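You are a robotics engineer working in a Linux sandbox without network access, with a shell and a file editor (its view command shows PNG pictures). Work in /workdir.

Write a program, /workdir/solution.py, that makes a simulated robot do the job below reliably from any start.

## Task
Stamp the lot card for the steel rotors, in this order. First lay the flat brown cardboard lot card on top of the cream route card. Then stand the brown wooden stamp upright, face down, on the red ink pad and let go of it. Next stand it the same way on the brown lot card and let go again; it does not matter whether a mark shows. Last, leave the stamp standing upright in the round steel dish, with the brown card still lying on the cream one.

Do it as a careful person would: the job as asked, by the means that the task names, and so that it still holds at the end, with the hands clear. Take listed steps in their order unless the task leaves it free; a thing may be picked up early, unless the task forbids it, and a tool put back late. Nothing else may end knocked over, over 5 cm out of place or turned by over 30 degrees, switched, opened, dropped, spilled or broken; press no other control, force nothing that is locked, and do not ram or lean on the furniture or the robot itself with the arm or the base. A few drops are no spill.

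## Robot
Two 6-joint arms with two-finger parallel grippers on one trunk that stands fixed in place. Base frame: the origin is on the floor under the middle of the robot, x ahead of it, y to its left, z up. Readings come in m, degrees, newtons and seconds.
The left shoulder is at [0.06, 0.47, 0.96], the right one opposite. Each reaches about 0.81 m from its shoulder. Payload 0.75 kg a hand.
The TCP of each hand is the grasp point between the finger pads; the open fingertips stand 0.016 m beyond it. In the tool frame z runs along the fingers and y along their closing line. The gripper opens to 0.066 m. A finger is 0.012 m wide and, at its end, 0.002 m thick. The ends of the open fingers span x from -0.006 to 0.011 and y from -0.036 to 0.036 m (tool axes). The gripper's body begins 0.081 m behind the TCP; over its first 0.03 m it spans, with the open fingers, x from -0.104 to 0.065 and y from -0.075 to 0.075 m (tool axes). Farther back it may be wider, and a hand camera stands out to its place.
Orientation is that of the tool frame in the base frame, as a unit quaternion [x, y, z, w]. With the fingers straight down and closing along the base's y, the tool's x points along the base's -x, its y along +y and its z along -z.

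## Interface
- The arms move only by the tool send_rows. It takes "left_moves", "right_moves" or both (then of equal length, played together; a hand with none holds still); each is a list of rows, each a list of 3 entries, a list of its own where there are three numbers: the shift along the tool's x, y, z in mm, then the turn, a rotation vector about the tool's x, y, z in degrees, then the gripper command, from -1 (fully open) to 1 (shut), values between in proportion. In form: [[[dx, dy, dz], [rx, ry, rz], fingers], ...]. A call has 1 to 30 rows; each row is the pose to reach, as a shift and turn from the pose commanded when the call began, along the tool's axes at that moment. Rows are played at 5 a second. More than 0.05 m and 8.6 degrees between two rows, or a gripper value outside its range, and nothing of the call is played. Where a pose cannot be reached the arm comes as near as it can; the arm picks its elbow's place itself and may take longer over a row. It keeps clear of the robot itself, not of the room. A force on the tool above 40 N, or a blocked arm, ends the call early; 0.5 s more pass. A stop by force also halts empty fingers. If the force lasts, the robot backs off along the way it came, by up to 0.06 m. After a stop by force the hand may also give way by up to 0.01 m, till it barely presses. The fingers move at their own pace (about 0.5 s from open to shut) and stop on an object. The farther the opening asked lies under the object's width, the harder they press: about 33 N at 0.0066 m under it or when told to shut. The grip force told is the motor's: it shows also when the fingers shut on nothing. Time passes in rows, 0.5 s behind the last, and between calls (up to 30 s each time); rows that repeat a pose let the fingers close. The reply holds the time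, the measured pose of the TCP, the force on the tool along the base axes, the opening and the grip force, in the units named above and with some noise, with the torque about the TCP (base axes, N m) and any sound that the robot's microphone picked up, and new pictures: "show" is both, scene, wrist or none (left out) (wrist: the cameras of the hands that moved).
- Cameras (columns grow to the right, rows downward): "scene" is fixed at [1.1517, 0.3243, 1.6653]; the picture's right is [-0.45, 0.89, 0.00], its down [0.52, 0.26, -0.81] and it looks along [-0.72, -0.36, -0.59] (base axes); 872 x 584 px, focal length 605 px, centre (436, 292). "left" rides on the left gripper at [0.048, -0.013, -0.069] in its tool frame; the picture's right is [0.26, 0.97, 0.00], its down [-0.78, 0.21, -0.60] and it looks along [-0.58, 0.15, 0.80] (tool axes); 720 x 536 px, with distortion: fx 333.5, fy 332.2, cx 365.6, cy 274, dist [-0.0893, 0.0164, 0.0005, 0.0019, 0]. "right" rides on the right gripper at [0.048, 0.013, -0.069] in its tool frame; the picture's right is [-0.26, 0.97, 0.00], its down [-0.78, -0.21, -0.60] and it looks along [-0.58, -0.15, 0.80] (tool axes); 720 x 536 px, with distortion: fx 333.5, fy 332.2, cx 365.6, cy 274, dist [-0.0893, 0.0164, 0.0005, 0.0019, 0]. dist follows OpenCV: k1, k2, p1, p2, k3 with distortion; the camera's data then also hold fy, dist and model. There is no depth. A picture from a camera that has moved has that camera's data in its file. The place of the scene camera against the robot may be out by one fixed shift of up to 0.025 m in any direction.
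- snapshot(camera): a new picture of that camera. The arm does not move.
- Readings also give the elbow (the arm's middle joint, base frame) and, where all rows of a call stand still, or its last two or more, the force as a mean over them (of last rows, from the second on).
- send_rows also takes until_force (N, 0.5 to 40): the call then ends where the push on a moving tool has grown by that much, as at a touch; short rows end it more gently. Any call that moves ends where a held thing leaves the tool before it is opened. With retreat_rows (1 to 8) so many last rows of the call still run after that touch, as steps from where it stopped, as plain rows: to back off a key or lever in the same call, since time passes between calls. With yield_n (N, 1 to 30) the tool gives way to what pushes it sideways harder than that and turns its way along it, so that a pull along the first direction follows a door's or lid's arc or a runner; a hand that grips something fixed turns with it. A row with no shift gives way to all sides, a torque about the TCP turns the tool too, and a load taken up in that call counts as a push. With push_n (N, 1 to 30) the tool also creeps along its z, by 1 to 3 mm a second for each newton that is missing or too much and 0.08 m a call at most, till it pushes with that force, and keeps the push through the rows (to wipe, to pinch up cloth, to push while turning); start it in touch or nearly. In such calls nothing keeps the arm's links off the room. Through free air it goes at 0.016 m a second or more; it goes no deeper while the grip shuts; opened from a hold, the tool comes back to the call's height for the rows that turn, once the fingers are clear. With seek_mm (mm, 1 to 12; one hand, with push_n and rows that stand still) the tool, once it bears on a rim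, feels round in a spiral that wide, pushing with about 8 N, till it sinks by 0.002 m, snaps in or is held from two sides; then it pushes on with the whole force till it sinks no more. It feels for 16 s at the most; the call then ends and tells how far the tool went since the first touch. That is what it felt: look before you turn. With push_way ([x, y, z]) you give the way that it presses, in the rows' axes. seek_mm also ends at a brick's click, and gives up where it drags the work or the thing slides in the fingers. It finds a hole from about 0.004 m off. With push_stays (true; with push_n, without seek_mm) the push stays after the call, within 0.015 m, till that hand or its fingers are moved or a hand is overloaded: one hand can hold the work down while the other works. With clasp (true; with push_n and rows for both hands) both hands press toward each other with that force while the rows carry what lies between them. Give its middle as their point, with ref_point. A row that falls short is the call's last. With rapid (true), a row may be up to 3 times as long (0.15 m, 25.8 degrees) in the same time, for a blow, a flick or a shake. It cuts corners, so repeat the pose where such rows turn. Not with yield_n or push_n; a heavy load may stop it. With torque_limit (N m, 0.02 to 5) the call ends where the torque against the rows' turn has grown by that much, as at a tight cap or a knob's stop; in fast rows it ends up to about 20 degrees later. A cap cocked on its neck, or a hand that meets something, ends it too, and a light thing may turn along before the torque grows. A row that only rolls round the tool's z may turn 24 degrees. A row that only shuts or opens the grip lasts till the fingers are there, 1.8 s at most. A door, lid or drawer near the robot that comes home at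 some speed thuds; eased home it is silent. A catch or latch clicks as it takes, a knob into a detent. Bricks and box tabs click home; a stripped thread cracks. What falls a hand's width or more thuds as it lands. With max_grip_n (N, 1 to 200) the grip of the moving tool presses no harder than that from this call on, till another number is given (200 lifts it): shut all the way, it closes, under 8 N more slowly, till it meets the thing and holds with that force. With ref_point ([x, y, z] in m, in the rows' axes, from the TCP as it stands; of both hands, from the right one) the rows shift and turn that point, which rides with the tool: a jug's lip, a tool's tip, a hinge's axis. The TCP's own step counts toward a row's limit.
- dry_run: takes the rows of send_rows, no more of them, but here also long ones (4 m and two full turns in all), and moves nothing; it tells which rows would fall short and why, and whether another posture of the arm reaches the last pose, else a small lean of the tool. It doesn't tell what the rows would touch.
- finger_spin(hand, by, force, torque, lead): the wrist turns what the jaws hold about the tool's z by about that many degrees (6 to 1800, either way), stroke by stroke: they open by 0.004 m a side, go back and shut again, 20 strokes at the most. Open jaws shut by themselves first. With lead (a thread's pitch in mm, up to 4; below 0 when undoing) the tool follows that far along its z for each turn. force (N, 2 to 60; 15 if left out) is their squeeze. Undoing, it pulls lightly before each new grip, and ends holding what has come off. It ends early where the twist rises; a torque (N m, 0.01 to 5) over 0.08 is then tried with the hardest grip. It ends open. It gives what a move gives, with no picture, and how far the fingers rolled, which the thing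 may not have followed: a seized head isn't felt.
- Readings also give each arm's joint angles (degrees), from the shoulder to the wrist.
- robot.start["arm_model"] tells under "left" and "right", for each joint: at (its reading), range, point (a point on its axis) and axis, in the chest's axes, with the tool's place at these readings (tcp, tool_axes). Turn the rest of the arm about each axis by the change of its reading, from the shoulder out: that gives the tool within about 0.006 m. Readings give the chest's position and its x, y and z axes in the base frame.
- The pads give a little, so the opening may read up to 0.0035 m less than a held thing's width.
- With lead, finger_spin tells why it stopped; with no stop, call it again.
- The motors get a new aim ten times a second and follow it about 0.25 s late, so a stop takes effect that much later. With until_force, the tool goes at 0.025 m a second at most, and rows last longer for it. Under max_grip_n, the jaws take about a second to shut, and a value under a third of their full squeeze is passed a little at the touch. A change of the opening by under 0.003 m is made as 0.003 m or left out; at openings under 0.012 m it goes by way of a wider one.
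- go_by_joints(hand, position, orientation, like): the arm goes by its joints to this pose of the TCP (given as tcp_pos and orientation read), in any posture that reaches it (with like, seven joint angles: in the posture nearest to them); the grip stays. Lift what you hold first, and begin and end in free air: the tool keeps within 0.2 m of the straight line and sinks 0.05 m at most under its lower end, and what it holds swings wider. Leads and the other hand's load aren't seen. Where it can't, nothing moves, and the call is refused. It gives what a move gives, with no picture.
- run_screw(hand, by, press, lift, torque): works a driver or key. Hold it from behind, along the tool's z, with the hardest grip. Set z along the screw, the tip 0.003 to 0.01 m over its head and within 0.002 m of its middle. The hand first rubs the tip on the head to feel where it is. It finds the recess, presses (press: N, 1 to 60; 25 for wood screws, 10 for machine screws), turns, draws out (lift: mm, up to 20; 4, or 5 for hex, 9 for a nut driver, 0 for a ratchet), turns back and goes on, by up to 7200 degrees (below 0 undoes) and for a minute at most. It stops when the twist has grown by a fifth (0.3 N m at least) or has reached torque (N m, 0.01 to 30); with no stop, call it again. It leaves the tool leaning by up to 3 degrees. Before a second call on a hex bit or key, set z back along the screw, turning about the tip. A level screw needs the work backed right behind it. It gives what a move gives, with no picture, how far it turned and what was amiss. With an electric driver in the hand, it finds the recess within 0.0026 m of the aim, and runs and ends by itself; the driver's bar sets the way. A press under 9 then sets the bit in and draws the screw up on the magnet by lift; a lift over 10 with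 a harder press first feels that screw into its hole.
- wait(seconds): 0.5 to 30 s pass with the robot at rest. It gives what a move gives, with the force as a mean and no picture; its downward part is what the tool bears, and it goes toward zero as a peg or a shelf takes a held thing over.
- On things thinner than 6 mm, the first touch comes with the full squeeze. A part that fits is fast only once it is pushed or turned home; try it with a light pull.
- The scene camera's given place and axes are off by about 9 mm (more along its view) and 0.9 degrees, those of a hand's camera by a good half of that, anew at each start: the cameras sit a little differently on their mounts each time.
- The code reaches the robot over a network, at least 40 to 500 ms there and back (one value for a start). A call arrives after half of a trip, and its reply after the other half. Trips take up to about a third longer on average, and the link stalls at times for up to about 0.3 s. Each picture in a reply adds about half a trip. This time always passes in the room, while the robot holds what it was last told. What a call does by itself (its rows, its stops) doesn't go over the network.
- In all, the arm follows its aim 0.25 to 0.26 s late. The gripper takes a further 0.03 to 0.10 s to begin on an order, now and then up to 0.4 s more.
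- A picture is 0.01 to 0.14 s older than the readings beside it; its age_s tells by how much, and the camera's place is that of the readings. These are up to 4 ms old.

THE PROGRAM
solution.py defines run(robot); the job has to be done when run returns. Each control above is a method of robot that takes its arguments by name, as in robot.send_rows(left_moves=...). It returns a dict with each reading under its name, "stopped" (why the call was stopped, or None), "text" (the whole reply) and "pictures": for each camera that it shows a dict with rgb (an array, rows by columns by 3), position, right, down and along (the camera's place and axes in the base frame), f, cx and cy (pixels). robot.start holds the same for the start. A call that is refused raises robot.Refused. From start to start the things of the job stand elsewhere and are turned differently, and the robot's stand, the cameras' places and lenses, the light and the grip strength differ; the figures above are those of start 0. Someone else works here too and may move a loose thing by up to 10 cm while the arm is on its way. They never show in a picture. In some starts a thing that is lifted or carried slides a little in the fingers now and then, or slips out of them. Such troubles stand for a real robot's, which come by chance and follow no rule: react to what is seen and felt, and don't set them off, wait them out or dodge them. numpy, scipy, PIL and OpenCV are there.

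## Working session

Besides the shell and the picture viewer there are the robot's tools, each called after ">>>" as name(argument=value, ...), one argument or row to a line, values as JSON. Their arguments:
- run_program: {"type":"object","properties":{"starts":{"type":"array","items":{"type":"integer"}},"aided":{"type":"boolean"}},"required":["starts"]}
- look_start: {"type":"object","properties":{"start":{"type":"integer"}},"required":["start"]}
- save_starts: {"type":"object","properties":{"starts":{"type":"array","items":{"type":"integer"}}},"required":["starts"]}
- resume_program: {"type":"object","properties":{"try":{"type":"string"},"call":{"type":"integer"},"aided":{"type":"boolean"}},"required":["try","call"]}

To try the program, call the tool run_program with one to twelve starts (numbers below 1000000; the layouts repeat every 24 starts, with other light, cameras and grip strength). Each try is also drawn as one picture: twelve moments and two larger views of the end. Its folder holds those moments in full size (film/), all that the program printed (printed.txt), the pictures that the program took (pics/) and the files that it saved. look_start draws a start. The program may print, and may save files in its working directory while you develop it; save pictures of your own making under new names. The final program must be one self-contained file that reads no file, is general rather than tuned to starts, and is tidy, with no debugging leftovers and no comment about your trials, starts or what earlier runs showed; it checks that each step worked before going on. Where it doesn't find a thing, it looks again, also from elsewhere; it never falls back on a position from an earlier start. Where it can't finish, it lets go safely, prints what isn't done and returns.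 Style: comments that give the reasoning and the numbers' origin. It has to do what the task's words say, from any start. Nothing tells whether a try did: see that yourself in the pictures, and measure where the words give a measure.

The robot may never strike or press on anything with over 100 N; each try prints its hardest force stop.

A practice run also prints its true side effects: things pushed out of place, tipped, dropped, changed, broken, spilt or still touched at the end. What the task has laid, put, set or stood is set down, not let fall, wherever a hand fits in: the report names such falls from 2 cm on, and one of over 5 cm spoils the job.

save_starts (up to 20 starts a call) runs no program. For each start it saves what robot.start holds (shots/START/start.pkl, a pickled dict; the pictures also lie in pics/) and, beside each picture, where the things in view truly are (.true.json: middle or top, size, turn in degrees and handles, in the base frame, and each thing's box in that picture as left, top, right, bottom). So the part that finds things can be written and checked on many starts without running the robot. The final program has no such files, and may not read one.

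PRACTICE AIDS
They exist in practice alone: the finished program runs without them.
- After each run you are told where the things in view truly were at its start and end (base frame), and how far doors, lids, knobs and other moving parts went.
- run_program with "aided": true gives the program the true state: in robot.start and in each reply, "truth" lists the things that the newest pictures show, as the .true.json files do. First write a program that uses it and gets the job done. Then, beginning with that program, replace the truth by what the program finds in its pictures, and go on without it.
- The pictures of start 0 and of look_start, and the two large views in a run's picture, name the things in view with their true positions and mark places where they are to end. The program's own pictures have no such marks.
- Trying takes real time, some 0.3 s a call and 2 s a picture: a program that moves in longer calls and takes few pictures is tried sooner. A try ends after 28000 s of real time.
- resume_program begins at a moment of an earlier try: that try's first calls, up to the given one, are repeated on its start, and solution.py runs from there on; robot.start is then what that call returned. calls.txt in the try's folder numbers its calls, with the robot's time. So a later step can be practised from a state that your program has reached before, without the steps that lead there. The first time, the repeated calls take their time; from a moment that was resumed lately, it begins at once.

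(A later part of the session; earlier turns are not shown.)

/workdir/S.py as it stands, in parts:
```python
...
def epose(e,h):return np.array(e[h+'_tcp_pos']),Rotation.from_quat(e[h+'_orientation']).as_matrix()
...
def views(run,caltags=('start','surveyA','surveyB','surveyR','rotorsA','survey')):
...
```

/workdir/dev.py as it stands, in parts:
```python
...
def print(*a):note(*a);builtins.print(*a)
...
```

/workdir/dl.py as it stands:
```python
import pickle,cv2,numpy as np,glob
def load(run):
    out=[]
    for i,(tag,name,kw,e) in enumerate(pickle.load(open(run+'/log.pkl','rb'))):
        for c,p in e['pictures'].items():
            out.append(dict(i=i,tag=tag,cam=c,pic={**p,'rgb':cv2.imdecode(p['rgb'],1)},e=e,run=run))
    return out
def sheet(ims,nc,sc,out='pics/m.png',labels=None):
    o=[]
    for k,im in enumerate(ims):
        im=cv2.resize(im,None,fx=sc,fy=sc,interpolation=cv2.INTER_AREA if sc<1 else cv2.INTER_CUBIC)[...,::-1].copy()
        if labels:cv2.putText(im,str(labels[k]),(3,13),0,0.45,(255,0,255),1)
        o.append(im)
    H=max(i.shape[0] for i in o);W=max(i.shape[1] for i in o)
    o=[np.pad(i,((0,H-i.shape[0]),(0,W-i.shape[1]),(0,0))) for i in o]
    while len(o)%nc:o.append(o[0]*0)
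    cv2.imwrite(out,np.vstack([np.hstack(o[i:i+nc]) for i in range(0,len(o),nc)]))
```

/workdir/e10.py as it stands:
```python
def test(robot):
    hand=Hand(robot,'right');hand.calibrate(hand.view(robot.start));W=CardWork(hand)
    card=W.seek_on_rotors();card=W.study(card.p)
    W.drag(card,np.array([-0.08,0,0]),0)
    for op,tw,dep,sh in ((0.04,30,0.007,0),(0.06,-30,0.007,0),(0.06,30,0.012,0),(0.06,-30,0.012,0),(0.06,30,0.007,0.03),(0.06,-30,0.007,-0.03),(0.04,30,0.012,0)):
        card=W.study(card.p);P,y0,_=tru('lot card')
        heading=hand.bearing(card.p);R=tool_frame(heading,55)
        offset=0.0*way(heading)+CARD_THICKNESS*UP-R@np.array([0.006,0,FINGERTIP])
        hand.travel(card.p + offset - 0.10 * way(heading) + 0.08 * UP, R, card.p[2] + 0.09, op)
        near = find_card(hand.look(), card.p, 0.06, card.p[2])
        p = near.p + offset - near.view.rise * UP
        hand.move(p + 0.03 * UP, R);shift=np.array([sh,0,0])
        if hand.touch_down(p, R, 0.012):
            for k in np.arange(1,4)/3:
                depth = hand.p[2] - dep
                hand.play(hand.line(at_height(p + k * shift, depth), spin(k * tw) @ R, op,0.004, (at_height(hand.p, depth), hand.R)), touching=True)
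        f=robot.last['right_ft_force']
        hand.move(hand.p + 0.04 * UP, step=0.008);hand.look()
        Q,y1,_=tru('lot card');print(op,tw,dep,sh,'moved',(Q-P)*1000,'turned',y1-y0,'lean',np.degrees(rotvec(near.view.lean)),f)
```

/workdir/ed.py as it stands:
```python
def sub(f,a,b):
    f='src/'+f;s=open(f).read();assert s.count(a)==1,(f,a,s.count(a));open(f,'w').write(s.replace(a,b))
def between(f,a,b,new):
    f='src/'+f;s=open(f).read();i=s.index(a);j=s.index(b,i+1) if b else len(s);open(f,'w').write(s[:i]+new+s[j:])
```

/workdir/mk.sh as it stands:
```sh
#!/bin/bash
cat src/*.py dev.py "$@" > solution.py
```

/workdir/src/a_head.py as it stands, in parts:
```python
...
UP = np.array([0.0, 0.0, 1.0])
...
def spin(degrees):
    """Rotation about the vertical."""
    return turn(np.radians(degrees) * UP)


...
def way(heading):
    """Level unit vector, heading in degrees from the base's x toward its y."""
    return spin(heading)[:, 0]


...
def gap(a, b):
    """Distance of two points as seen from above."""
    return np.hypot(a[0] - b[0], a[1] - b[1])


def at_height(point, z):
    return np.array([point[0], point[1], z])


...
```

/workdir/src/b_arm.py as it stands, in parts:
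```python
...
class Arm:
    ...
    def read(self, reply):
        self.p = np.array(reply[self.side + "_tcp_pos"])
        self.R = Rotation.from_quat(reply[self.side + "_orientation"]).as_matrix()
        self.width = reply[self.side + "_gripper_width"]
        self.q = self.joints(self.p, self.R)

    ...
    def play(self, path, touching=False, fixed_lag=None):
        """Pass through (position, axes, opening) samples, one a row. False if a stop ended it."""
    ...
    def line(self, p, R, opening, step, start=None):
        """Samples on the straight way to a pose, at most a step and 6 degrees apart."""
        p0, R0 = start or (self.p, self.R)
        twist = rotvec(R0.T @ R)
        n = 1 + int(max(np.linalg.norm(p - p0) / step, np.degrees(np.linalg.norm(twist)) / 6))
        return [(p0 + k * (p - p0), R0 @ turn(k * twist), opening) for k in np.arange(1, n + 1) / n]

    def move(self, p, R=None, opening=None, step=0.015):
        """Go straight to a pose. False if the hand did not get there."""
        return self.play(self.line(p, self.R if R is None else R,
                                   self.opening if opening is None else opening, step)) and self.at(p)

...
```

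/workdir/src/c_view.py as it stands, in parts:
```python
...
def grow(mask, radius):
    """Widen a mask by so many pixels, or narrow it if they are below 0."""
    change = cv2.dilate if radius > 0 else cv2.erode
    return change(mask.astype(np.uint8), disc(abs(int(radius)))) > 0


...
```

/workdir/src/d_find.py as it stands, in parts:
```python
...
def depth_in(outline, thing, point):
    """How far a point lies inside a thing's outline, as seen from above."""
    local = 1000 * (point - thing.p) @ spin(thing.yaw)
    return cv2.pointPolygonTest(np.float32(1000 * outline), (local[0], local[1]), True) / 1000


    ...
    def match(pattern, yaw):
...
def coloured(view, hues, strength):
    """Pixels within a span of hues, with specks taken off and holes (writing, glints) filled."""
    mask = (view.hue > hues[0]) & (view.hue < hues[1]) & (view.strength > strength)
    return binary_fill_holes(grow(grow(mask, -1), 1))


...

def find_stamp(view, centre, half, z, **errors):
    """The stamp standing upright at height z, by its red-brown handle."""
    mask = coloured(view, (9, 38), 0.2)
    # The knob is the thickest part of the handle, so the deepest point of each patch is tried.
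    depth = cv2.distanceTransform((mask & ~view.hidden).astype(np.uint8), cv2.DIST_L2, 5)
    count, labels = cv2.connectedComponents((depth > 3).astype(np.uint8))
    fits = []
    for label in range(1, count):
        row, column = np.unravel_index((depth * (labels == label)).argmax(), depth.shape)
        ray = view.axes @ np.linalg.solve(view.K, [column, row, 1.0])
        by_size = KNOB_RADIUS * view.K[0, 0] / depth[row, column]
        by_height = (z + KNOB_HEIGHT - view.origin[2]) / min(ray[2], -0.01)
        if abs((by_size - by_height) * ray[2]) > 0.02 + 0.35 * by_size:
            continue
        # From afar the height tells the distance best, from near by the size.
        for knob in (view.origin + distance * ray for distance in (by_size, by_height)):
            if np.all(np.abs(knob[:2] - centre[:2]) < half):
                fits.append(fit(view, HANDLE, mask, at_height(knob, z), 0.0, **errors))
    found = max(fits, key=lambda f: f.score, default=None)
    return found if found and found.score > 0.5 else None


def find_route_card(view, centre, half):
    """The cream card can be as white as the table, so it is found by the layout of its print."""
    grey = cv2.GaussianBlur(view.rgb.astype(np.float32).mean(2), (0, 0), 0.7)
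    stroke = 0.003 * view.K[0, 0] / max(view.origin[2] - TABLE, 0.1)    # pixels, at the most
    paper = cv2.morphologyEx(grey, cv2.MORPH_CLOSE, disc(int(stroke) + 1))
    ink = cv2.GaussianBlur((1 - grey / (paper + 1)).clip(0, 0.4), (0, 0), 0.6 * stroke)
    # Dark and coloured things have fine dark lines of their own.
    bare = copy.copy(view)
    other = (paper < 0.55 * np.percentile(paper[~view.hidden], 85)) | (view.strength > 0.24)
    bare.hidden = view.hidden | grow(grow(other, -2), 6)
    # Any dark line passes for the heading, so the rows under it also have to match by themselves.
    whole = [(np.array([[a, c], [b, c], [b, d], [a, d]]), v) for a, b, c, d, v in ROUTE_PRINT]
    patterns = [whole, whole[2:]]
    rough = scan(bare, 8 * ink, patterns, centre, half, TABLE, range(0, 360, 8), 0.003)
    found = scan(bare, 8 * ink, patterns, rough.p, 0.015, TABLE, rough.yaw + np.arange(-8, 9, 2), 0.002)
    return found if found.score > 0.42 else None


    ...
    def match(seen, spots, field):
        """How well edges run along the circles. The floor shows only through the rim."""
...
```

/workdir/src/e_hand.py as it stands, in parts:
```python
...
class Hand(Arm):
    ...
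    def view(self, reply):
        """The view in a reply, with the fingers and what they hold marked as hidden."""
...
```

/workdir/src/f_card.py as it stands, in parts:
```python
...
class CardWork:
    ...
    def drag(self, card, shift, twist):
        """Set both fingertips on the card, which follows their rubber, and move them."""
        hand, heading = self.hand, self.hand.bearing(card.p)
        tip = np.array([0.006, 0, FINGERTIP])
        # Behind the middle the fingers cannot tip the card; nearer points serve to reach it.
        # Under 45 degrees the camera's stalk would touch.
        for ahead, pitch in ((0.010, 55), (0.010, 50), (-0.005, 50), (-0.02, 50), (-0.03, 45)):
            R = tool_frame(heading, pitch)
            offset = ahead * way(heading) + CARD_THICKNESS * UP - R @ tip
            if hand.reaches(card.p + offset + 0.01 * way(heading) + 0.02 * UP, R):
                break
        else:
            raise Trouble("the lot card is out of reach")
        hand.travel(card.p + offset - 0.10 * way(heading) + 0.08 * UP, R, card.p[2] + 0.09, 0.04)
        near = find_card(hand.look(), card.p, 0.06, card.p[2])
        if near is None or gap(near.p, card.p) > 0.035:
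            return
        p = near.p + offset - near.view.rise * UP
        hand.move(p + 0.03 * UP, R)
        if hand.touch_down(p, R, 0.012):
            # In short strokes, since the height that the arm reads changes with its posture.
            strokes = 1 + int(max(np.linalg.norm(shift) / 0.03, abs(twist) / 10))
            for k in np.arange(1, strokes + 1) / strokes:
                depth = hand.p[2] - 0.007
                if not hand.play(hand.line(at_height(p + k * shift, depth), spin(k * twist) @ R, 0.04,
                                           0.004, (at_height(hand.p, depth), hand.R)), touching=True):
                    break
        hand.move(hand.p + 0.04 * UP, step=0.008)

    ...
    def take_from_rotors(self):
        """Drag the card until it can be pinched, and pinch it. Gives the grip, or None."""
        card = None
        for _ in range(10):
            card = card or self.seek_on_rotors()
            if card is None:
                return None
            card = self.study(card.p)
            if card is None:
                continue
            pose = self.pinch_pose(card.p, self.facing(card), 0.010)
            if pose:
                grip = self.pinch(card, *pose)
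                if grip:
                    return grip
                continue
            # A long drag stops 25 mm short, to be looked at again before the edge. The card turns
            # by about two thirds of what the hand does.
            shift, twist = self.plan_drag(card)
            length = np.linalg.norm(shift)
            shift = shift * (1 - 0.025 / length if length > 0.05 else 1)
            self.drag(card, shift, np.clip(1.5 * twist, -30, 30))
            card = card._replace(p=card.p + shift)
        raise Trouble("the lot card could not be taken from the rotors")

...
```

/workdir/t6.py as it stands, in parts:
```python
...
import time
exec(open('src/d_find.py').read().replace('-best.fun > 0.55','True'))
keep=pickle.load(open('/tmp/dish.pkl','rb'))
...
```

>>> run_program(
  starts=[1022,3],
  aided=true,
)

```text
start 1022: the program ran to its end; ended at 139 s after 113 calls; force stops 0; side effects: none; picture: runs/022_start1022/film.png
truly, at the start (base frame, m): lot card middle [0.709, -0.454, 1.02], turned -90.0 degrees; route card middle [0.4, -0.185, 0.8], turned -84.0 degrees; inspection stamp middle [0.407, -0.046, 0.835], turned 64.0 degrees; ink pad middle [0.52, 0.06, 0.807], turned -55.0 degrees; dish top [0.357, 0.151, 0.814], turned -2.0 degrees; shipping box middle [0.4, 0.33, 0.855], turned -90.0 degrees; bronze bush middle [0.353, -0.602, 0.814], turned -90.0 degrees; large rotor middle [0.582, -0.722, 0.997], turned -85.0 degrees; bronze bush middle [0.42, -0.652, 0.814], turned -90.0 degrees; large rotor middle [0.586, -0.639, 0.997], turned -72.0 degrees; open carton middle [0.41, -0.522, 0.861], turned -90.0 degrees; large rotor middle [0.582, -0.722, 0.953], turned -81.0 degrees; bronze bush middle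 [0.359, -0.502, 0.814], turned -90.0 degrees; large rotor middle [0.579, -0.556, 0.997], turned -82.0 degrees; right parts cupboard door middle [0.329, 0.768, 0.92], turned to 0.0 degrees (shut 0.0, open 105.0); large rotor middle [0.587, -0.639, 0.953], turned -56.0 degrees
truly, at the end (base frame, m): lot card middle [0.651, -0.452, 1.02], turned -87.0 degrees; route card middle [0.4, -0.185, 0.8], turned -84.0 degrees; inspection stamp middle [0.407, -0.046, 0.835], turned 64.0 degrees; ink pad middle [0.52, 0.06, 0.807], turned -55.0 degrees; dish top [0.357, 0.151, 0.814], turned -2.0 degrees; large rotor middle [0.67, -0.478, 0.997], turned -86.0 degrees; large rotor middle [0.587, -0.474, 0.997], turned -60.0 degrees; large rotor middle [0.655, -0.396, 0.997], turned -60.0 degrees; large rotor middle [0.572, -0.392, 0.997], turned -57.0 degrees; large rotor middle [0.67, -0.478, 0.953], turned -71.0 degrees; large rotor middle [0.667, -0.561, 0.997], turned -60.0 degrees; large rotor middle [0.587, -0.473, 0.953], turned -88.0 degrees; large rotor middle [0.579, -0.556, 0.997], turned -82.0 degrees; large rotor middle [0.654, -0.396, 0.953], turned -55.0 degrees; large rotor middle [0.752, -0.478, 0.997], turned -57.0 degrees; large rotor middle [0.737, -0.396, 0.997], turned -73.0 degrees
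truly, parts that move: right parts cupboard door turns from 0 (shut) to 105 (open) degrees: 0 at the start, 0 to 0 on the way, 0 at the end
0.04 30 0.007 0 moved [11.  2.  0.] turned 4.0 lean [5.1753 0.6931 0.    ] [-20.7, 2.2, -5.0]
0.06 -30 0.007 0 moved [-12.   0.   0.] turned -5.0 lean [4.6981 1.0972 0.    ] [-10.2, -2.9, 0.9]
0.06 30 0.012 0 moved [14.  0.  0.] turned 7.0 lean [5.0883 0.9457 0.    ] [-20.8, 2.6, -3.3]
0.06 -30 0.012 0 moved [-10.   1.   0.] turned -3.0 lean [4.6293 1.0277 0.    ] [-16.8, -4.1, -0.2]
0.06 30 0.007 0.03 moved [36.  3.  0.] turned 13.0 lean [4.8012 1.1092 0.    ] [-24.5, 2.5, -6.4]
0.06 -30 0.007 -0.03 moved [-36.  -2.   0.] turned -12.0 lean [4.5663 1.2635 0.    ] [-11.8, -3.9, 1.3]
0.04 30 0.012 0 moved [12.  1.  0.] turned 3.0 lean [4.9786 1.0057 0.    ] [-20.9, 1.6, -0.3]

start 3: the program ran to its end; ended at 158 s after 115 calls; force stops 0; side effects: none; picture: runs/022_start3/film.png
truly, at the start (base frame, m): lot card middle [0.659, -0.354, 1.02], turned -90.0 degrees; route card middle [0.35, -0.085, 0.8], turned -84.0 degrees; inspection stamp middle [0.31, 0.075, 0.835], turned -64.0 degrees; ink pad middle [0.483, 0.027, 0.807], turned 133.0 degrees; dish top [0.41, 0.259, 0.814], turned -4.0 degrees; shipping box middle [0.35, 0.43, 0.855], turned -90.0 degrees; large rotor middle [0.532, -0.622, 0.997], turned -85.0 degrees; large rotor middle [0.532, -0.622, 0.953], turned -81.0 degrees; large rotor middle [0.537, -0.539, 0.997], turned -72.0 degrees; large rotor middle [0.537, -0.539, 0.953], turned -56.0 degrees; bronze bush middle [0.37, -0.552, 0.814], turned -90.0 degrees; bronze bush middle [0.303, -0.502, 0.814], turned -90.0 degrees; large rotor middle [0.532, -0.621, 0.909], turned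 -70.0 degrees; scored bush middle [0.276, -0.482, 0.814], turned -90.0 degrees; large rotor middle [0.529, -0.456, 0.997], turned -82.0 degrees; large rotor middle [0.537, -0.539, 0.909], turned -84.0 degrees
truly, at the end (base frame, m): lot card middle [0.609, -0.33, 1.02], turned -88.0 degrees; route card middle [0.35, -0.085, 0.8], turned -84.0 degrees; inspection stamp middle [0.31, 0.075, 0.835], turned -64.0 degrees; ink pad middle [0.483, 0.027, 0.807], turned 133.0 degrees; dish top [0.41, 0.259, 0.814], turned -4.0 degrees; large rotor middle [0.605, -0.296, 0.997], turned -60.0 degrees; large rotor middle [0.62, -0.378, 0.997], turned -86.0 degrees; large rotor middle [0.537, -0.374, 0.997], turned -60.0 degrees; large rotor middle [0.522, -0.291, 0.997], turned -57.0 degrees; large rotor middle [0.688, -0.296, 0.997], turned -73.0 degrees; large rotor middle [0.605, -0.296, 0.953], turned -55.0 degrees; large rotor middle [0.62, -0.378, 0.953], turned -71.0 degrees; large rotor middle [0.703, -0.378, 0.997], turned -57.0 degrees; large rotor middle [0.537, -0.373, 0.953], turned -88.0 degrees; large rotor middle [0.618, -0.461, 0.997], turned -60.0 degrees; large rotor middle [0.688, -0.296, 0.953], turned -85.0 degrees
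0.04 30 0.007 0 moved [11.  6.  0.] turned 3.0 lean [1.9995 3.8769 0.    ] [-17.1, -2.5, -4.0]
0.06 -30 0.007 0 moved [-10.  -1.   0.] turned -6.0 lean [1.7965 3.9429 0.    ] [-15.6, -7.5, -4.9]
0.06 30 0.012 0 moved [14.  9.  0.] turned 4.0 lean [2.1305 3.6698 0.    ] [-16.0, -1.9, 0.6]
0.06 -30 0.012 0 moved [-6. -1.  0.] turned -2.0 lean [1.5709 4.1953 0.    ] [-11.9, -7.4, 0.4]
0.06 30 0.007 0.03 moved [35. 10.  0.] turned 15.0 lean [1.8914 3.6819 0.    ] [-20.8, -1.6, -5.6]
0.06 -30 0.007 -0.03 moved [-33.  -5.   0.] turned -14.0 lean [1.9592 3.8522 0.    ] [-15.0, -8.0, -5.1]
0.04 30 0.012 0 moved [11.  6.  0.] turned 4.0 lean [1.4891 3.7552 0.    ] [-17.1, -2.1, 0.0]
```

```bash
cd /workdir && python3 - <<'E'
s=open('e10.py').read()
s=s.replace("        hand.move(p + 0.03 * UP, R);","        R=near.view.lean.T@R\n        hand.move(p + 0.03 * UP, R);")
s=s.replace("((0.04,30,0.007,0),(0.06,-30,0.007,0),(0.06,30,0.012,0),(0.06,-30,0.012,0),(0.06,30,0.007,0.03),(0.06,-30,0.007,-0.03),(0.04,30,0.012,0))","((0.04,30,0.007,0),(0.04,-30,0.007,0),(0.06,30,0.007,0),(0.06,-30,0.007,0),(0.04,30,0.007,0.03),(0.04,-30,0.007,-0.03),(0.04,0,0.007,0.008),(0.04,0,0.007,-0.008))")
open('e10.py','w').write(s)
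E
./mk.sh e10.py
```

```text
(no output)
```

>>> run_program(
  starts=[1022],
  aided=true,
)

```text
start 1022: the program ran to its end; ended at 154 s after 128 calls; force stops 0; side effects: none; picture: runs/023_start1022/film.png
truly, at the start (base frame, m): lot card middle [0.709, -0.454, 1.02], turned -90.0 degrees; route card middle [0.4, -0.185, 0.8], turned -84.0 degrees; inspection stamp middle [0.407, -0.046, 0.835], turned 64.0 degrees; ink pad middle [0.52, 0.06, 0.807], turned -55.0 degrees; dish top [0.357, 0.151, 0.814], turned -2.0 degrees; shipping box middle [0.4, 0.33, 0.855], turned -90.0 degrees; bronze bush middle [0.353, -0.602, 0.814], turned -90.0 degrees; large rotor middle [0.582, -0.722, 0.997], turned -85.0 degrees; bronze bush middle [0.42, -0.652, 0.814], turned -90.0 degrees; large rotor middle [0.586, -0.639, 0.997], turned -72.0 degrees; open carton middle [0.41, -0.522, 0.861], turned -90.0 degrees; large rotor middle [0.582, -0.722, 0.953], turned -81.0 degrees; bronze bush middle [0.359, -0.502, 0.814], turned -90.0 degrees; large rotor middle [0.579, -0.556, 0.997], turned -82.0 degrees; right parts cupboard door middle [0.329, 0.768, 0.92], turned to 0.0 degrees (shut 0.0, open 105.0); large rotor middle [0.587, -0.639, 0.953], turned -56.0 degrees
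truly, at the end (base frame, m): lot card middle [0.642, -0.464, 1.02], turned -102.0 degrees; route card middle [0.4, -0.185, 0.8], turned -84.0 degrees; inspection stamp middle [0.407, -0.046, 0.835], turned 64.0 degrees; ink pad middle [0.52, 0.06, 0.807], turned -55.0 degrees; dish top [0.357, 0.151, 0.814], turned -2.0 degrees; large rotor middle [0.67, -0.478, 0.997], turned -86.0 degrees; large rotor middle [0.587, -0.474, 0.997], turned -60.0 degrees; large rotor middle [0.655, -0.396, 0.997], turned -60.0 degrees; large rotor middle [0.572, -0.392, 0.997], turned -57.0 degrees; large rotor middle [0.667, -0.561, 0.997], turned -60.0 degrees; large rotor middle [0.67, -0.478, 0.953], turned -71.0 degrees; large rotor middle [0.579, -0.556, 0.997], turned -82.0 degrees; large rotor middle [0.587, -0.473, 0.953], turned -89.0 degrees; large rotor middle [0.752, -0.478, 0.997], turned -57.0 degrees; large rotor middle [0.654, -0.396, 0.953], turned -55.0 degrees; large rotor middle [0.737, -0.396, 0.997], turned -73.0 degrees
truly, parts that move: right parts cupboard door turns from 0 (shut) to 105 (open) degrees: 0 at the start, 0 to 0 on the way, 0 at the end
0.04 30 0.007 0 moved [-4. -1.  0.] turned 1.0 lean [5.1226 0.8122 0.    ] [-19.0, 2.7, -4.4]
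0.04 -30 0.007 0 moved [7. 0. 0.] turned -1.0 lean [5.1373 1.0479 0.    ] [-20.1, -4.2, -2.2]
0.06 30 0.007 0 moved [-6. -1.  0.] turned 3.0 lean [4.8872 0.9998 0.    ] [-20.4, 2.6, -5.8]
0.06 -30 0.007 0 moved [10. -3.  0.] turned -5.0 lean [4.9434 1.0766 0.    ] [-20.9, -4.1, -5.1]
0.04 30 0.007 0.03 moved [20. -1.  0.] turned 5.0 lean [4.7711 0.8427 0.    ] [-18.2, 2.1, -4.1]
0.04 -30 0.007 -0.03 moved [-25.  -1.   0.] turned -11.0 lean [4.8632 1.0153 0.    ] [-18.6, -4.6, -3.4]
0.04 0 0.007 0.008 moved [8. 1. 0.] turned 0.0 lean [4.9551 0.4157 0.    ] [-21.2, -1.0, -3.1]
0.04 0 0.007 -0.008 moved [-6. -1.  0.] turned 0.0 lean [4.9432 0.2521 0.    ] [21.9, 0.6, 7.8]
```

```bash
cd /workdir && python3 - <<'E'
from ed import *
sub('f_card.py','''            strokes = 1 + int(max(np.linalg.norm(shift) / 0.03, abs(twist) / 10))
            for k in np.arange(1, strokes + 1) / strokes:
                depth = hand.p[2] - 0.007
                if not hand.play(hand.line(at_height(p + k * shift, depth), spin(k * twist) @ R, 0.04,
                                           0.004, (at_height(hand.p, depth), hand.R)), touching=True):
                    break
''','''            # The card turns with the fingers only while it slides, so a twist gets 60 mm of way.
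            strokes = 1 + int(max(np.linalg.norm(shift) / 0.03, abs(twist) / 5))
            detour = max(0.06 - np.linalg.norm(shift), 0) / 2 * way(0) * bool(twist)
            for k in np.arange(1, strokes + 1) / strokes:
                depth = hand.p[2] - 0.007
                goal = at_height(p + k * shift + np.sin(np.pi * k) * detour, depth)
                if not hand.play(hand.line(goal, spin(k * twist) @ R, 0.04, 0.004,
                                           (at_height(hand.p, depth), hand.R)), touching=True):
                    break
''')
sub('f_card.py','''            # by about two thirds of what the hand does.''','''            # by about half of what the hand does.''')
sub('f_card.py','np.clip(1.5 * twist, -30, 30)','np.clip(2 * twist, -30, 30)')
sub('d_find.py','''    local = 1000 * (point - thing.p) @ spin(thing.yaw)''','''    local = 1000 * (at_height(point, 0) - thing.p) @ spin(thing.yaw)''')
E
cat t7.py; grep -n "stamp\|inspe" runs/021_start92023/notes.txt | cut -c1-150
```

```text
from S import *
import re
for r in sorted(glob.glob('runs/019*')+glob.glob('runs/020*')):
    L=pickle.load(open(r+'/log.pkl','rb'));o=[];seg=None
    for i,(tag,name,kw,e) in enumerate(L):
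        if 'lot card' not in e['T']:continue
        t=e['T']['lot card'];c=np.r_[np.array(t['centre'][:2])*1000,t['yaw']];p,R=epose(e,'right');hp=np.r_[p[:2]*1000,heading_of(R[:,2])]
        if tag=='drag/travel':seg=[c,None,None,None,None]
        if seg and 'touch_down' in tag:seg[1]=c;seg[2]=hp
        if seg and tag=='drag' and name=='send_rows':seg[3]=c;seg[4]=hp
        if seg and seg[3] is not None and tag=='drag/move':
            o.append('hand %s card %s (touch %s lift %s)'%tuple(np.round(x).astype(int) for x in(seg[4]-seg[2],c-seg[0],seg[1]-seg[0],c-seg[3])));seg=None
    print(r[14:],' | '.join(o))
23: #65 sweep/survey inspe 0.92 err(325 58) dyaw -2 lean(-0.1 -0.4) rise 6 true [0. 0. 0.] 0 0
27: #67 sweep/survey inspe 0.95 err(330 63) dyaw 0 lean(0.1 -0.3) rise 6 true [0. 0. 0.] 0 0
29: #71 locate inspe 0.97 err(339 70) dyaw 2 lean(1.4 -1.9) rise 6 true [0. 0. 0.] 0 0
31: #73 take inspe 0.97 err(343 67) dyaw 2 lean(1.3 -2.6) rise 3 true [0. 0. 0.] 0 0
32: #75 take inspe 0.98 err(342 69) dyaw 6 lean(0.4 -3.1) rise -0 true [0. 0. 0.] 0 0
33: #77 take inspe 0.96 err(341 71) dyaw -0 lean(-0.1 -3.4) rise -2 true [0. 0. 0.] 0 0
39: #96 stands_on/locate inspe 0.96 err(501 64) dyaw 2 lean(1.8 -1.1) rise 5 true [0. 0. 0.] 0 0
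43: #100 locate inspe none true [0. 0. 0.] 0 0
```

```bash
cd /workdir && cat > t9.py <<'E'
from S import *
import sys,re
old=lambda view:coloured(view,(9,38),0.2)
def new(view):
    return grow(grow(coloured(view,(9,38),0.2)&~((view.hue>42)&(view.strength>0.25)),-2),2)
src=open('src/d_find.py').read();a=src.index('def find_stamp');b=src.index('def find_route_card')
exec(src[a:b].replace('def find_stamp','def fs').replace('mask = coloured(view, (9, 38), 0.2)','mask = MASK(view)'))
for r in sorted(sum((glob.glob('runs/'+a+'*') for a in sys.argv[1:]),[])):
    N={int(m.group(1)):m for m in (re.match(r' #(\d+) (\S+) inspe (none|(\S+) err\((\S+) (\S+)\).*) true \[([^\]]*)\]',l) for l in open(r+'/notes.txt')) if m}
    last=None;o=[]
    for d in views(r):
        m=N.get(d['i'])
        if not m:continue
        T=np.array([float(x) for x in m.group(7).split()])
        if m.group(4):last=T+[float(m.group(5))/1000,float(m.group(6))/1000,0]
        if last is None:continue
        best=[]
        for MASK in(old,new):
            f=max(filter(None,[fs(d['v'],last,0.06,z) for z in ([T[2]-0.035] if T[2] else (0.802,0.814))]),key=lambda f:f.score,default=None)
            best.append(f)
        a,b=best
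        o.append('%s/%s%s'%('%d'%(100*a.score) if a else '-','%d'%(100*b.score) if b else '-','(%.0f)'%(1000*gap(a.p,b.p)) if a and b and gap(a.p,b.p)>0.0015 else ''))
    print(r[5:],' '.join(o))
E
(python3 t9.py 021 > /tmp/a.txt &  python3 t9.py 020 019_start3 019_start4 > /tmp/b.txt; wait; cat /tmp/a.txt /tmp/b.txt)
```

```text
021_start1021 92/92(3) 81/81 96/96 96/96 97/97 96/91 96/96 96/97 96/97 98/98 95/95 96/96 94/96 95/95 97/97 94/95 97/97
021_start1022 
021_start2001 90/90(2) 94/94 94/94 93/94 96/95 97/95 93/94 95/95 94/96 97/97 93/90 96/96 95/95 96/96 96/93 97/97 95/95(2)
021_start3002 90/92(2) 94/94(2) 96/96 96/97 97/97 94/94 96/97 97/97 96/96 97/97 97/97 95/95 95/95 92/92 97/97 97/97 96/97
021_start40005 91/91 94/94 96/96 96/94 95/92 95/95 95/95 95/92 95/93 94/93 96/95 79/80(9) 79/78(2) 91/88(5) 88/85(2) 92/90 96/96
021_start50009 89/90(3) 94/94 95/93 96/96 97/97 83/83 96/96 96/96 96/96 97/97 97/96 95/95 95/95 96/96 97/96 97/97 96/97
021_start600014 88/89(2) 93/93 96/96 96/96 97/97 97/97 94/95 95/95 94/94 96/96 86/85 94/94 93/94 94/94 96/96 77/78 64/65 73/73 -/50 72/72 69/72 59/59 -/- 69/69 -/- 68/69 74/74 57/56 -/-
021_start700016 89/87 91/90(2) 96/96 96/94 96/96 96/96 97/96 96/96 96/96 97/97 97/97 95/95 95/95 96/96 96/96 93/94 96/95
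021_start81019 91/91 94/93 95/95 95/95(2) 97/96 79/82 95/95 94/95 95/95 94/93 77/68 94/94(2) 94/94 95/95 96/94 72/73 96/96
021_start92023 90/91 94/94 96/96 97/97 97/97 96/96 96/95 -/94
019_start3 87/88(2) 95/95 94/92 96/96 97/97 92/92 95/96 94/94 96/96 97/97 97/97 93/93 94/94 96/96 96/94 94/94 95/95
019_start4 89/90 95/95 96/96 96/96 97/97 87/87 95/92 95/95 95/96 97/97 92/91 96/95 95/95 96/96 97/97 91/92 94/94 94/94 95/94 96/96 88/88 96/96
020_start11 89/90 93/93 96/94 96/96 92/91 97/97 96/95 96/94 95/95 96/95 97/97 94/94 95/95 96/95 96/96 95/95 94/94
020_start12 92/92 -/- 92/94 95/91 96/96 96/96 92/93 95/96 96/96 97/97 97/97 92/92 86/84 95/95 95/95 96/96 95/95
020_start13 91/92(2) 86/88 95/95 95/95 93/92 92/92 96/95 96/96 96/96 96/96 90/90 93/94 96/94 92/92 96/96 90/88 96/96
020_start15 93/92(3) -/- 95/95 96/96 94/94 78/78 96/96 95/96 96/97 96/94 96/97 96/96 94/96 97/97 97/97 97/95 96/94
020_start17 89/89 95/96 94/94 95/95 92/92 76/75 95/95 96/95 96/96 97/97 90/90 94/91 95/95 95/95 97/97 92/92 96/96
020_start18 91/91 94/94 96/96 96/96 96/96 92/92 92/91 93/94 96/96 97/97 97/97 95/95 96/96 95/94 96/96 95/94 96/96
020_start20 86/86 95/94 96/96 95/96 97/97 95/95 96/95 96/96 96/95 96/96 97/97 95/95 94/95 96/96 97/96 96/94 95/93(3)
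020_start8 85/85 92/90(2) 95/95 96/96 93/93 92/89 86/84 89/90 97/97 97/97 86/86 95/95 96/96 96/96 97/97 96/98 96/96
```

```bash
cd /workdir && python3 - <<'E'
from ed import *
sub('d_find.py','''    mask = coloured(view, (9, 38), 0.2)
''','''    # On the pad, the blur between the red and the yellow block forms a ring of the handle's hue.
    mask = grow(grow(coloured(view, (9, 38), 0.2) & ((view.hue < 42) | (view.strength < 0.25)), -2), 2)
''')
E
grep -h "sight\| plan \[" runs/021_start600014/notes.txt | cut -c1-90 | head -14; for r in runs/019* runs/02[01]*; do echo -n "${r#runs/}: "; grep -h " plan \[" $r/notes.txt | head -3 | sed 's/ plan //; s/ //g' | tr '\n' ' '; grep -h "sight" $r/notes.txt | head -6| awk '{for(i=1;i<=NF;i++) if($i ~ /^(0\.[0-9][0-9]|none)$/){printf "%s ",$i;break}}'; echo; done
```

```text
 plan [(-55, 65, 25), (-41, 65, 39)]
 #82 carry/sight ink p 0.98 err(532 60) dyaw -52 lean(-0.0 -4.2) rise 6 true [0. 0. 0.] 0 
 #82 carry/sight ink p 0.98 err(532 60) dyaw -52 lean(0.0 -4.2) rise 6 true [0. 0. 0.] 0 0
 plan [(-21, 35, 37), (-51, 35, 26)]
 #113 carry/sight lot c 0.76 err(425 -170) dyaw -76 lean(0.2 -1.9) rise 5 true [0. 0. 0.] 
 #113 carry/sight lot c 0.76 err(428 -195) dyaw -71 lean(-7.1 -2.9) rise -3 true [0. 0. 0.
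 plan [(-51, 30, 19), (15, 30, 2)]
 #146 carry/sight dish 0.73 err(386 203) dyaw 0 lean(-0.6 -0.9) rise 15 true [0. 0. 0.] 0 
 #146 carry/sight dish 0.73 err(386 203) dyaw 0 lean(-0.6 -0.9) rise 15 true [0. 0. 0.] 0 
 #148 carry/sight dish 0.84 err(388 217) dyaw 0 lean(2.5 0.6) rise 10 true [0. 0. 0.] 0 0
 #148 carry/sight dish none true [0. 0. 0.] 0 0
 plan [(37, 55, -3), (14, 55, 39)]
 plan [(37, 85, -17), (-36, 85, 28)]
 plan [(37, 60, -3), (14, 60, 39)]
019_start10: [(-55,65,25),(-46,65,39)] [(-46,60,39),(-62,60,28)] [(-61,65,28),(11,65,39)] 0.97 0.97 0.77 0.77 0.27 0.27 
019_start3: [(-68,65,25),(-47,65,39)] [(-47,60,39),(-61,60,28)] [(-61,60,28),(0,60,39)] 0.79 0.79 0.95 0.95 0.31 0.31 
019_start4: [(-55,55,25),(-47,55,39)] [(-46,50,40),(-47,50,40)] [(-47,50,40),(-59,50,29)] 0.52 0.52 0.91 0.91 0.92 0.93 
019_start6: [(-81,65,25),(-46,65,39)] [(-46,60,39),(-61,60,28)] [(-61,60,28),(11,60,39)] 0.99 0.99 0.73 0.73 0.26 0.26 
019_start7: [(-55,70,25),(-42,70,39)] [(-43,65,39),(-62,65,28)] [(-61,60,28),(7,60,39)] 0.83 0.83 0.73 0.73 0.31 0.31 
019_start8: [(-44,80,25),(-39,80,39)] [(-40,80,39),(-55,80,28)] [(-51,85,29),(-27,85,28)] 0.98 0.98 0.51 0.51 
020_start11: [(-55,85,26),(-45,85,40)] [(-45,70,39),(-61,70,28)] [(-61,65,28),(13,65,39)] 0.90 0.90 0.82 0.82 0.81 0.81 
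020_start12: [(-73,75,5),(-54,75,39)] [(-54,55,39),(-65,55,28)] [(-65,55,28),(5,55,39)] 0.99 0.99 0.91 0.91 0.74 0.74 
020_start13: [(-46,85,-10),(-39,85,40)] [(-39,85,40),(-57,85,29)] [(-56,85,29),(-29,85,28)] 0.99 0.99 0.80 0.80 0.81 0.81 
020_start15: [(3,70,-30),(-44,70,39)] [(-44,75,39),(-58,75,28)] [(-58,85,29),(-23,85,28)] 0.84 0.84 0.60 0.60 0.92 0.92 
020_start17: [(-76,50,18),(-46,50,40)] [(-45,50,40),(-60,50,29)] [(-59,50,29),(2,50,35)] 0.82 0.82 0.89 0.89 0.71 0.71 
020_start18: [(-57,65,25),(-46,65,39)] [(-46,65,39),(-62,65,28)] [(-62,60,28),(11,60,39)] 0.99 0.99 0.92 0.92 0.72 0.72 
020_start20: [(-55,70,25),(-46,70,39)] [(-46,70,39),(-61,70,28)] [(-61,75,28),(-34,75,15)] 0.84 0.84 0.86 0.86 0.79 0.79 
020_start8: [(-44,80,25),(-39,80,39)] [(-40,80,39),(-55,80,28)] [(-56,85,29),(-26,85,28)] 0.95 0.95 0.50 none 0.93 0.93 
021_start1021: [(-36,85,-10),(-40,85,40)] [(-39,85,40),(-56,85,29)] [(-56,85,29),(-30,85,28)] 0.99 0.99 0.70 0.70 0.86 0.86 
021_start1022: 
021_start2001: [(-53,85,26),(-43,85,40)] [(-43,85,40),(-56,85,29)] [(-56,85,29),(-24,85,28)] 0.99 0.99 0.71 0.73 0.93 0.93 
021_start3002: [(-49,80,25),(-44,80,39)] [(-44,80,39),(-58,80,28)] [(-58,85,29),(-27,85,28)] 0.92 0.92 0.54 0.54 0.81 0.81 
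021_start40005: [(-61,65,25),(-51,65,39)] [(-50,55,39),(-64,55,28)] [(-64,55,28),(3,55,36)] 0.73 0.73 0.60 0.60 0.80 0.80 
021_start50009: [(-76,50,18),(-46,50,40)] [(-45,50,40),(-60,50,29)] [(-60,50,29),(3,50,35)] 0.85 0.85 0.87 0.87 0.85 0.85 
021_start600014: [(-55,65,25),(-41,65,39)] [(-21,35,37),(-51,35,26)] [(-51,30,19),(15,30,2)] 0.98 0.98 0.76 0.76 0.73 0.73 
021_start700016: [(-44,80,25),(-39,80,39)] [(-40,80,39),(-56,80,28)] [(-56,85,29),(-27,85,28)] 0.94 0.94 0.84 0.85 0.83 0.83 
021_start81019: [(-60,45,26),(-51,45,40)] [(-51,45,40),(-64,45,29)] [(-63,45,29),(15,45,24)] 0.61 0.61 0.96 0.97 0.72 0.72 
021_start92023: [(-55,70,25),(-42,70,39)] 0.99 0.99 
```

```bash
cd /workdir && python3 - <<'E'
import json,glob,numpy as np
for s in range(24):
    T={}
    for f in glob.glob('shots/%d/**/*.true.json'%s,recursive=True):
        j=json.load(open(f))
        for t in (j if isinstance(j,list) else j.get('things',j.get('truth',[]))):T[t['name']]=np.array(t.get('centre',t.get('top')))
    n=['inspection stamp','ink pad','route card','dish']
    print(s,*[('%s %s'%(k[:5],T[k][:2])) if k in T else k+'?' for k in n],'L',[round(float(np.hypot(*(T[k][:2]-[.06,.47]))),2) for k in n if k in T],'R',[round(float(np.hypot(*(T[k][:2]-[.06,-.47]))),2) for k in n if k in T])
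E
```

```text
0 inspe [0.324 0.05 ] ink p [0.489 0.005] route [ 0.4   -0.135] dish [0.42 0.2 ] L [0.5, 0.63, 0.69, 0.45] R [0.58, 0.64, 0.48, 0.76]
1 inspe [0.336 0.171] ink p [0.481 0.051] route [0.35  0.015] dish [0.446 0.312] L [0.41, 0.59, 0.54, 0.42] R [0.7, 0.67, 0.57, 0.87]
2 inspe [0.349 0.129] ink p [0.462 0.069] route [0.35  0.015] dish [0.352 0.325] L [0.45, 0.57, 0.54, 0.33] R [0.67, 0.67, 0.57, 0.85]
3 inspe [0.31  0.075] ink p [0.483 0.027] route [ 0.35  -0.085] dish [0.41  0.259] L [0.47, 0.61, 0.63, 0.41] R [0.6, 0.65, 0.48, 0.81]
4 inspe [0.34 0.07] ink p [ 0.498 -0.02 ] route [ 0.4   -0.135] dish [0.444 0.201] L [0.49, 0.66, 0.69, 0.47] R [0.61, 0.63, 0.48, 0.77]
5 inspe [0.309 0.02 ] ink p [0.427 0.021] route [ 0.4   -0.135] dish [0.501 0.16 ] L [0.51, 0.58, 0.69, 0.54] R [0.55, 0.61, 0.48, 0.77]
6 inspe [0.3   0.021] ink p [0.492 0.014] route [ 0.35  -0.085] dish [0.411 0.226] L [0.51, 0.63, 0.63, 0.43] R [0.55, 0.65, 0.48, 0.78]
7 inspe [0.339 0.074] ink p [0.497 0.065] route [ 0.35  -0.085] dish [0.386 0.234] L [0.48, 0.6, 0.63, 0.4] R [0.61, 0.69, 0.48, 0.78]
8 inspe [0.41  0.132] ink p [0.492 0.106] route [0.35  0.015] dish [0.397 0.3  ] L [0.49, 0.56, 0.54, 0.38] R [0.7, 0.72, 0.57, 0.84]
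9 inspe [0.299 0.136] ink p [0.396 0.14 ] route [0.35  0.015] dish [0.431 0.309] L [0.41, 0.47, 0.54, 0.4] R [0.65, 0.7, 0.57, 0.86]
10 inspe [0.352 0.063] ink p [0.495 0.023] route [ 0.35  -0.085] dish [0.415 0.241] L [0.5, 0.62, 0.63, 0.42] R [0.61, 0.66, 0.48, 0.79]
11 inspe [0.3   0.122] ink p [0.417 0.1  ] route [ 0.35  -0.035] dish [0.391 0.259] L [0.42, 0.51, 0.58, 0.39] R [0.64, 0.67, 0.52, 0.8]
12 inspe [0.285 0.04 ] ink p [0.406 0.006] route [ 0.35  -0.135] dish [0.397 0.188] L [0.49, 0.58, 0.67, 0.44] R [0.56, 0.59, 0.44, 0.74]
13 inspe [0.26  0.159] ink p [0.409 0.169] route [0.35  0.015] dish [0.34  0.306] L [0.37, 0.46, 0.54, 0.32] R [0.66, 0.73, 0.57, 0.82]
14 inspe [ 0.407 -0.046] ink p [0.52 0.06] route [ 0.4   -0.185] dish [0.357 0.151] L [0.62, 0.62, 0.74, 0.44] R [0.55, 0.7, 0.44, 0.69]
15 inspe [0.255 0.184] ink p [0.49  0.063] route [0.35  0.015] dish [0.386 0.338] L [0.35, 0.59, 0.54, 0.35] R [0.68, 0.68, 0.57, 0.87]
16 inspe [ 0.383 -0.023] ink p [ 0.493 -0.066] route [ 0.4   -0.185] dish [0.523 0.125] L [0.59, 0.69, 0.74, 0.58] R [0.55, 0.59, 0.44, 0.75]
17 inspe [0.336 0.06 ] ink p [ 0.522 -0.009] route [ 0.4   -0.135] dish [0.363 0.191] L [0.49, 0.67, 0.69, 0.41] R [0.6, 0.65, 0.48, 0.73]
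18 inspe [0.321 0.066] ink p [0.477 0.022] route [ 0.35  -0.085] dish [0.402 0.239] L [0.48, 0.61, 0.63, 0.41] R [0.6, 0.64, 0.48, 0.79]
19 inspe [ 0.355 -0.083] ink p [ 0.471 -0.079] route [ 0.35  -0.185] dish [0.381 0.132] L [0.63, 0.69, 0.72, 0.47] R [0.49, 0.57, 0.41, 0.68]
20 inspe [0.34  0.065] ink p [0.47  0.031] route [ 0.35  -0.035] dish [0.386 0.258] L [0.49, 0.6, 0.58, 0.39] R [0.6, 0.65, 0.52, 0.8]
21 inspe [ 0.335 -0.023] ink p [0.444 0.004] route [ 0.35  -0.135] dish [0.386 0.174] L [0.56, 0.6, 0.67, 0.44] R [0.52, 0.61, 0.44, 0.72]
22 inspe [0.277 0.104] ink p [0.477 0.031] route [ 0.35  -0.085] dish [0.458 0.241] L [0.43, 0.61, 0.63, 0.46] R [0.61, 0.65, 0.48, 0.81]
23 inspe [0.281 0.007] ink p [ 0.477 -0.042] route [ 0.35  -0.135] dish [0.472 0.124] L [0.51, 0.66, 0.67, 0.54] R [0.53, 0.6, 0.44, 0.72]
```

```bash
cd /workdir && cat > t10.py <<'E'
from S import *
import sys
for r in sorted(sum((glob.glob('runs/'+a+'*') for a in sys.argv[1:]),[])):
    try:L=pickle.load(open(r+'/log.pkl','rb'))
    except Exception as ex:continue
    o=[]
    for n in('lot card','inspection stamp','ink pad','dish','route card'):
        prev=None
        for i,(tag,name,kw,e) in enumerate(L):
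            t=e.get('T',{}).get(n)
            if not t:continue
            c=np.array(t.get('centre',t.get('top')));d=min(np.linalg.norm(epose(e,h)[0]-c) for h in('left','right'))
            if prev is not None and np.linalg.norm(c-prev[0])>0.008 and min(d,prev[1])>0.07:o.append((n,i,tag,((c-prev[0])*1000).round()))
            prev=(c,d)
    T=L[-1][3].get('T',{})
    off=((np.array(T['lot card']['centre'])-T['route card']['centre'])[:2]*1000).round() if 'lot card' in T and 'route card' in T else ''
    print(r[5:],off,o)
E
python3 t10.py 016 017 018 019 020; grep -n "inspe\|fingers\|touch\|margin" runs/019_start4/notes.txt | cut -c1-130 | sed -n '18,60p'
```

```text
016_start0 [-11.   6.] []
016_start1 [10.  3.] []
016_start19 [6. 2.] []
017_start0 [-13.   2.] []
018_start0 [-7.  9.] []
018_start14 [12. -8.] []
019_start10 [9. 9.] []
019_start3 [15.  2.] []
019_start4 [10.  3.] []
019_start6 [11. -3.] []
019_start7 [8. 2.] []
019_start8 [15. 12.] []
020_start11 [  0. -22.] []
020_start12 [-2. -2.] []
020_start13 [ 0. -2.] []
020_start15 [-5.  0.] []
020_start17 [ 5. -4.] []
020_start18 [-2. -5.] []
020_start20 [ -6. -10.] []
020_start8 [ 6. 15.] []
60:  SHIFT 87 inspection stamp [ 0.509 -0.021  0.859] [ 0.52  -0.02   0.849] 115.0 0
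61: #87 fingers 0.066 0.0661
62: #91 stands_on/locate inspe 0.95 err(6 2) dyaw 64 lean(2.0 -1.7) rise 6 true [ 0.52  -0.02   0.849] 115.0 0
64:margin pad 0.010922271728515625
66: #95 locate inspe 0.95 err(7 3) dyaw 66 lean(1.9 -2.3) rise 4 true [ 0.52  -0.02   0.849] 115.0 0
68: #97 take inspe 0.96 err(9 1) dyaw 68 lean(0.9 -3.3) rise -2 true [ 0.52  -0.02   0.849] 115.0 0
69: #99 take inspe 0.97 err(7 2) dyaw 70 lean(0.6 -3.9) rise -3 true [ 0.52  -0.02   0.849] 115.0 0
70: #101 take inspe 0.93 err(5 3) dyaw 67 lean(0.0 -5.2) rise -3 true [ 0.52  -0.02   0.849] 115.0 0
71: #102 fingers 0.0 0.0226
72:  SHIFT 103 inspection stamp [ 0.52  -0.021  0.849] [ 0.521 -0.021  0.897] 115.0 1
73:  SHIFT 105 inspection stamp [ 0.521 -0.021  0.897] [ 0.397 -0.034  0.9  ] 114.0 1
76:  SHIFT 107 inspection stamp [ 0.397 -0.034  0.9  ] [ 0.508 -0.016  0.885] 113.0 1
77:  SHIFT 108 inspection stamp [ 0.508 -0.016  0.885] [ 0.507 -0.014  0.861] 114.0 0
78: #114 touch 0.8732 off [ 2. -0.  3.] z 0.8730
79: #115 fingers 0.066 0.0661
80: #119 stands_on/locate inspe 0.96 err(5 1) dyaw 68 lean(1.5 -2.0) rise 5 true [ 0.508 -0.016  0.849] 114.0 0
82:margin pad 0.025364967346191408
84: #123 locate inspe 0.96 err(2 2) dyaw 66 lean(1.7 -0.8) rise 6 true [ 0.508 -0.016  0.849] 114.0 0
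86: #125 take inspe 0.97 err(9 2) dyaw 72 lean(0.9 -3.3) rise -2 true [ 0.508 -0.016  0.849] 114.0 0
87: #127 take inspe 0.97 err(7 2) dyaw 67 lean(0.5 -4.3) rise -3 true [ 0.508 -0.016  0.849] 114.0 0
88: #129 take inspe 0.92 err(5 4) dyaw 68 lean(-0.1 -5.3) rise -3 true [ 0.508 -0.016  0.849] 114.0 0
89: #130 fingers 0.0 0.0226
90:  SHIFT 131 inspection stamp [ 0.507 -0.017  0.849] [ 0.506 -0.015  0.897] 114.0 1
91:  SHIFT 133 inspection stamp [ 0.506 -0.015  0.897] [0.401 0.001 0.896] 101.0 1
94:  SHIFT 135 inspection stamp [0.401 0.002 0.896] [ 0.401 -0.108  0.874] 102.0 1
95:  SHIFT 136 inspection stamp [ 0.401 -0.108  0.874] [ 0.4   -0.108  0.853] 102.0 1
96: #142 touch 0.8622 off [ 0. -1.  3.] z 0.8622
97: #143 fingers 0.066 0.0661
98: #147 stands_on/locate inspe 0.95 err(4 3) dyaw 80 lean(1.1 -1.8) rise 4 true [ 0.401 -0.109  0.838] 102.0 0
100:margin card 0.03781962970333681
102: #151 locate inspe 0.95 err(3 4) dyaw 83 lean(1.7 -1.0) rise 6 true [ 0.401 -0.109  0.838] 102.0 0
104: #153 take inspe 0.96 err(8 1) dyaw 83 lean(1.2 -2.8) rise -1 true [ 0.401 -0.109  0.838] 102.0 0
105: #155 take inspe 0.96 err(7 1) dyaw 80 lean(-0.2 -3.9) rise -3 true [ 0.401 -0.109  0.838] 102.0 0
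106: #157 take inspe 0.89 err(5 2) dyaw 81 lean(-0.4 -4.3) rise -3 true [ 0.401 -0.109  0.838] 102.0 0
107: #158 fingers 0.0 0.0226
108:  SHIFT 159 inspection stamp [ 0.399 -0.11   0.839] [ 0.4   -0.11   0.898] 101.0 2
109:  SHIFT 161 inspection stamp [ 0.4   -0.11   0.898] [0.415 0.073 0.905] 170.0 3
112:  SHIFT 163 inspection stamp [0.415 0.074 0.905] [0.421 0.189 0.883] 170.0 2
113:  SHIFT 164 inspection stamp [0.421 0.189 0.883] [0.42  0.193 0.867] 170.0 2
114:  SHIFT 167 inspection stamp [0.42  0.193 0.861] [0.421 0.193 0.857] 170.0 2
115: #171 touch 0.8751 off [ 1.  2. -1.] z 0.8694
116: #172 fingers 0.066 0.0658
117: #176 stands_on/locate inspe 0.96 err(-5 -0) dyaw 11 lean(1.7 1.5) rise 3 true [0.422 0.193 0.849] 169.0 0
```

```bash
cd /workdir && python3 - <<'E'
import json,glob
seen=set()
for f in sorted(glob.glob('shots/0/**/*.true.json',recursive=True)):
    j=json.load(open(f))
    for t in (j if isinstance(j,list) else j.get('things',j.get('truth',[]))):
        if t['name'] not in seen and 'rotor' not in t['name'] and 'bush' not in t['name']:seen.add(t['name']);print(t)
E
```

```text
{'name': 'lot card', 'centre': [0.709, -0.404, 1.02], 'size': [0.166, 0.155, 0.003], 'yaw': -90.0, 'tilt': 0, 'foot_top_z': [1.018, 1.021]}
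{'name': 'route card', 'centre': [0.4, -0.135, 0.8], 'size': [0.14, 0.1, 0.0], 'yaw': -84.0, 'tilt': 0, 'foot_top_z': [0.8, 0.8]}
{'name': 'inspection stamp', 'centre': [0.324, 0.05, 0.835], 'size': [0.048, 0.028, 0.07], 'yaw': -155.0, 'tilt': 0, 'foot_top_z': [0.8, 0.87], 'box': [-5, 22, 50, 79]}
{'name': 'ink pad', 'centre': [0.489, 0.005, 0.807], 'size': [0.1, 0.07, 0.014], 'yaw': -115.0, 'tilt': 0, 'foot_top_z': [0.8, 0.814], 'box': [-10, 132, 63, 181]}
{'name': 'dish', 'top': [0.42, 0.2, 0.814], 'size': [0.094, 0.094], 'yaw': -1.0}
{'name': 'shipping box', 'centre': [0.4, 0.38, 0.855], 'size': [0.16, 0.16, 0.11], 'yaw': -90.0, 'tilt': 0, 'foot_top_z': [0.8, 0.91], 'box': [183, 89, 358, 274]}
{'name': 'right parts cupboard door', 'centre': [0.329, 0.818, 0.92], 'handles': [[0.28, 0.984, 1.05]], 'moves': 'turns', 'axis': [0.0, 0.0, 1.0], 'pivot': [0.32, 0.606, 0.92], 'now': 0.0, 'shut_open': [0.0, 105.0], 'box': [409, 103, 748, 355]}
{'name': 'open carton', 'centre': [0.41, -0.472, 0.861], 'size': [0.36, 0.24, 0.122], 'yaw': -90.0, 'tilt': 0, 'foot_top_z': [0.8, 0.922]}
```

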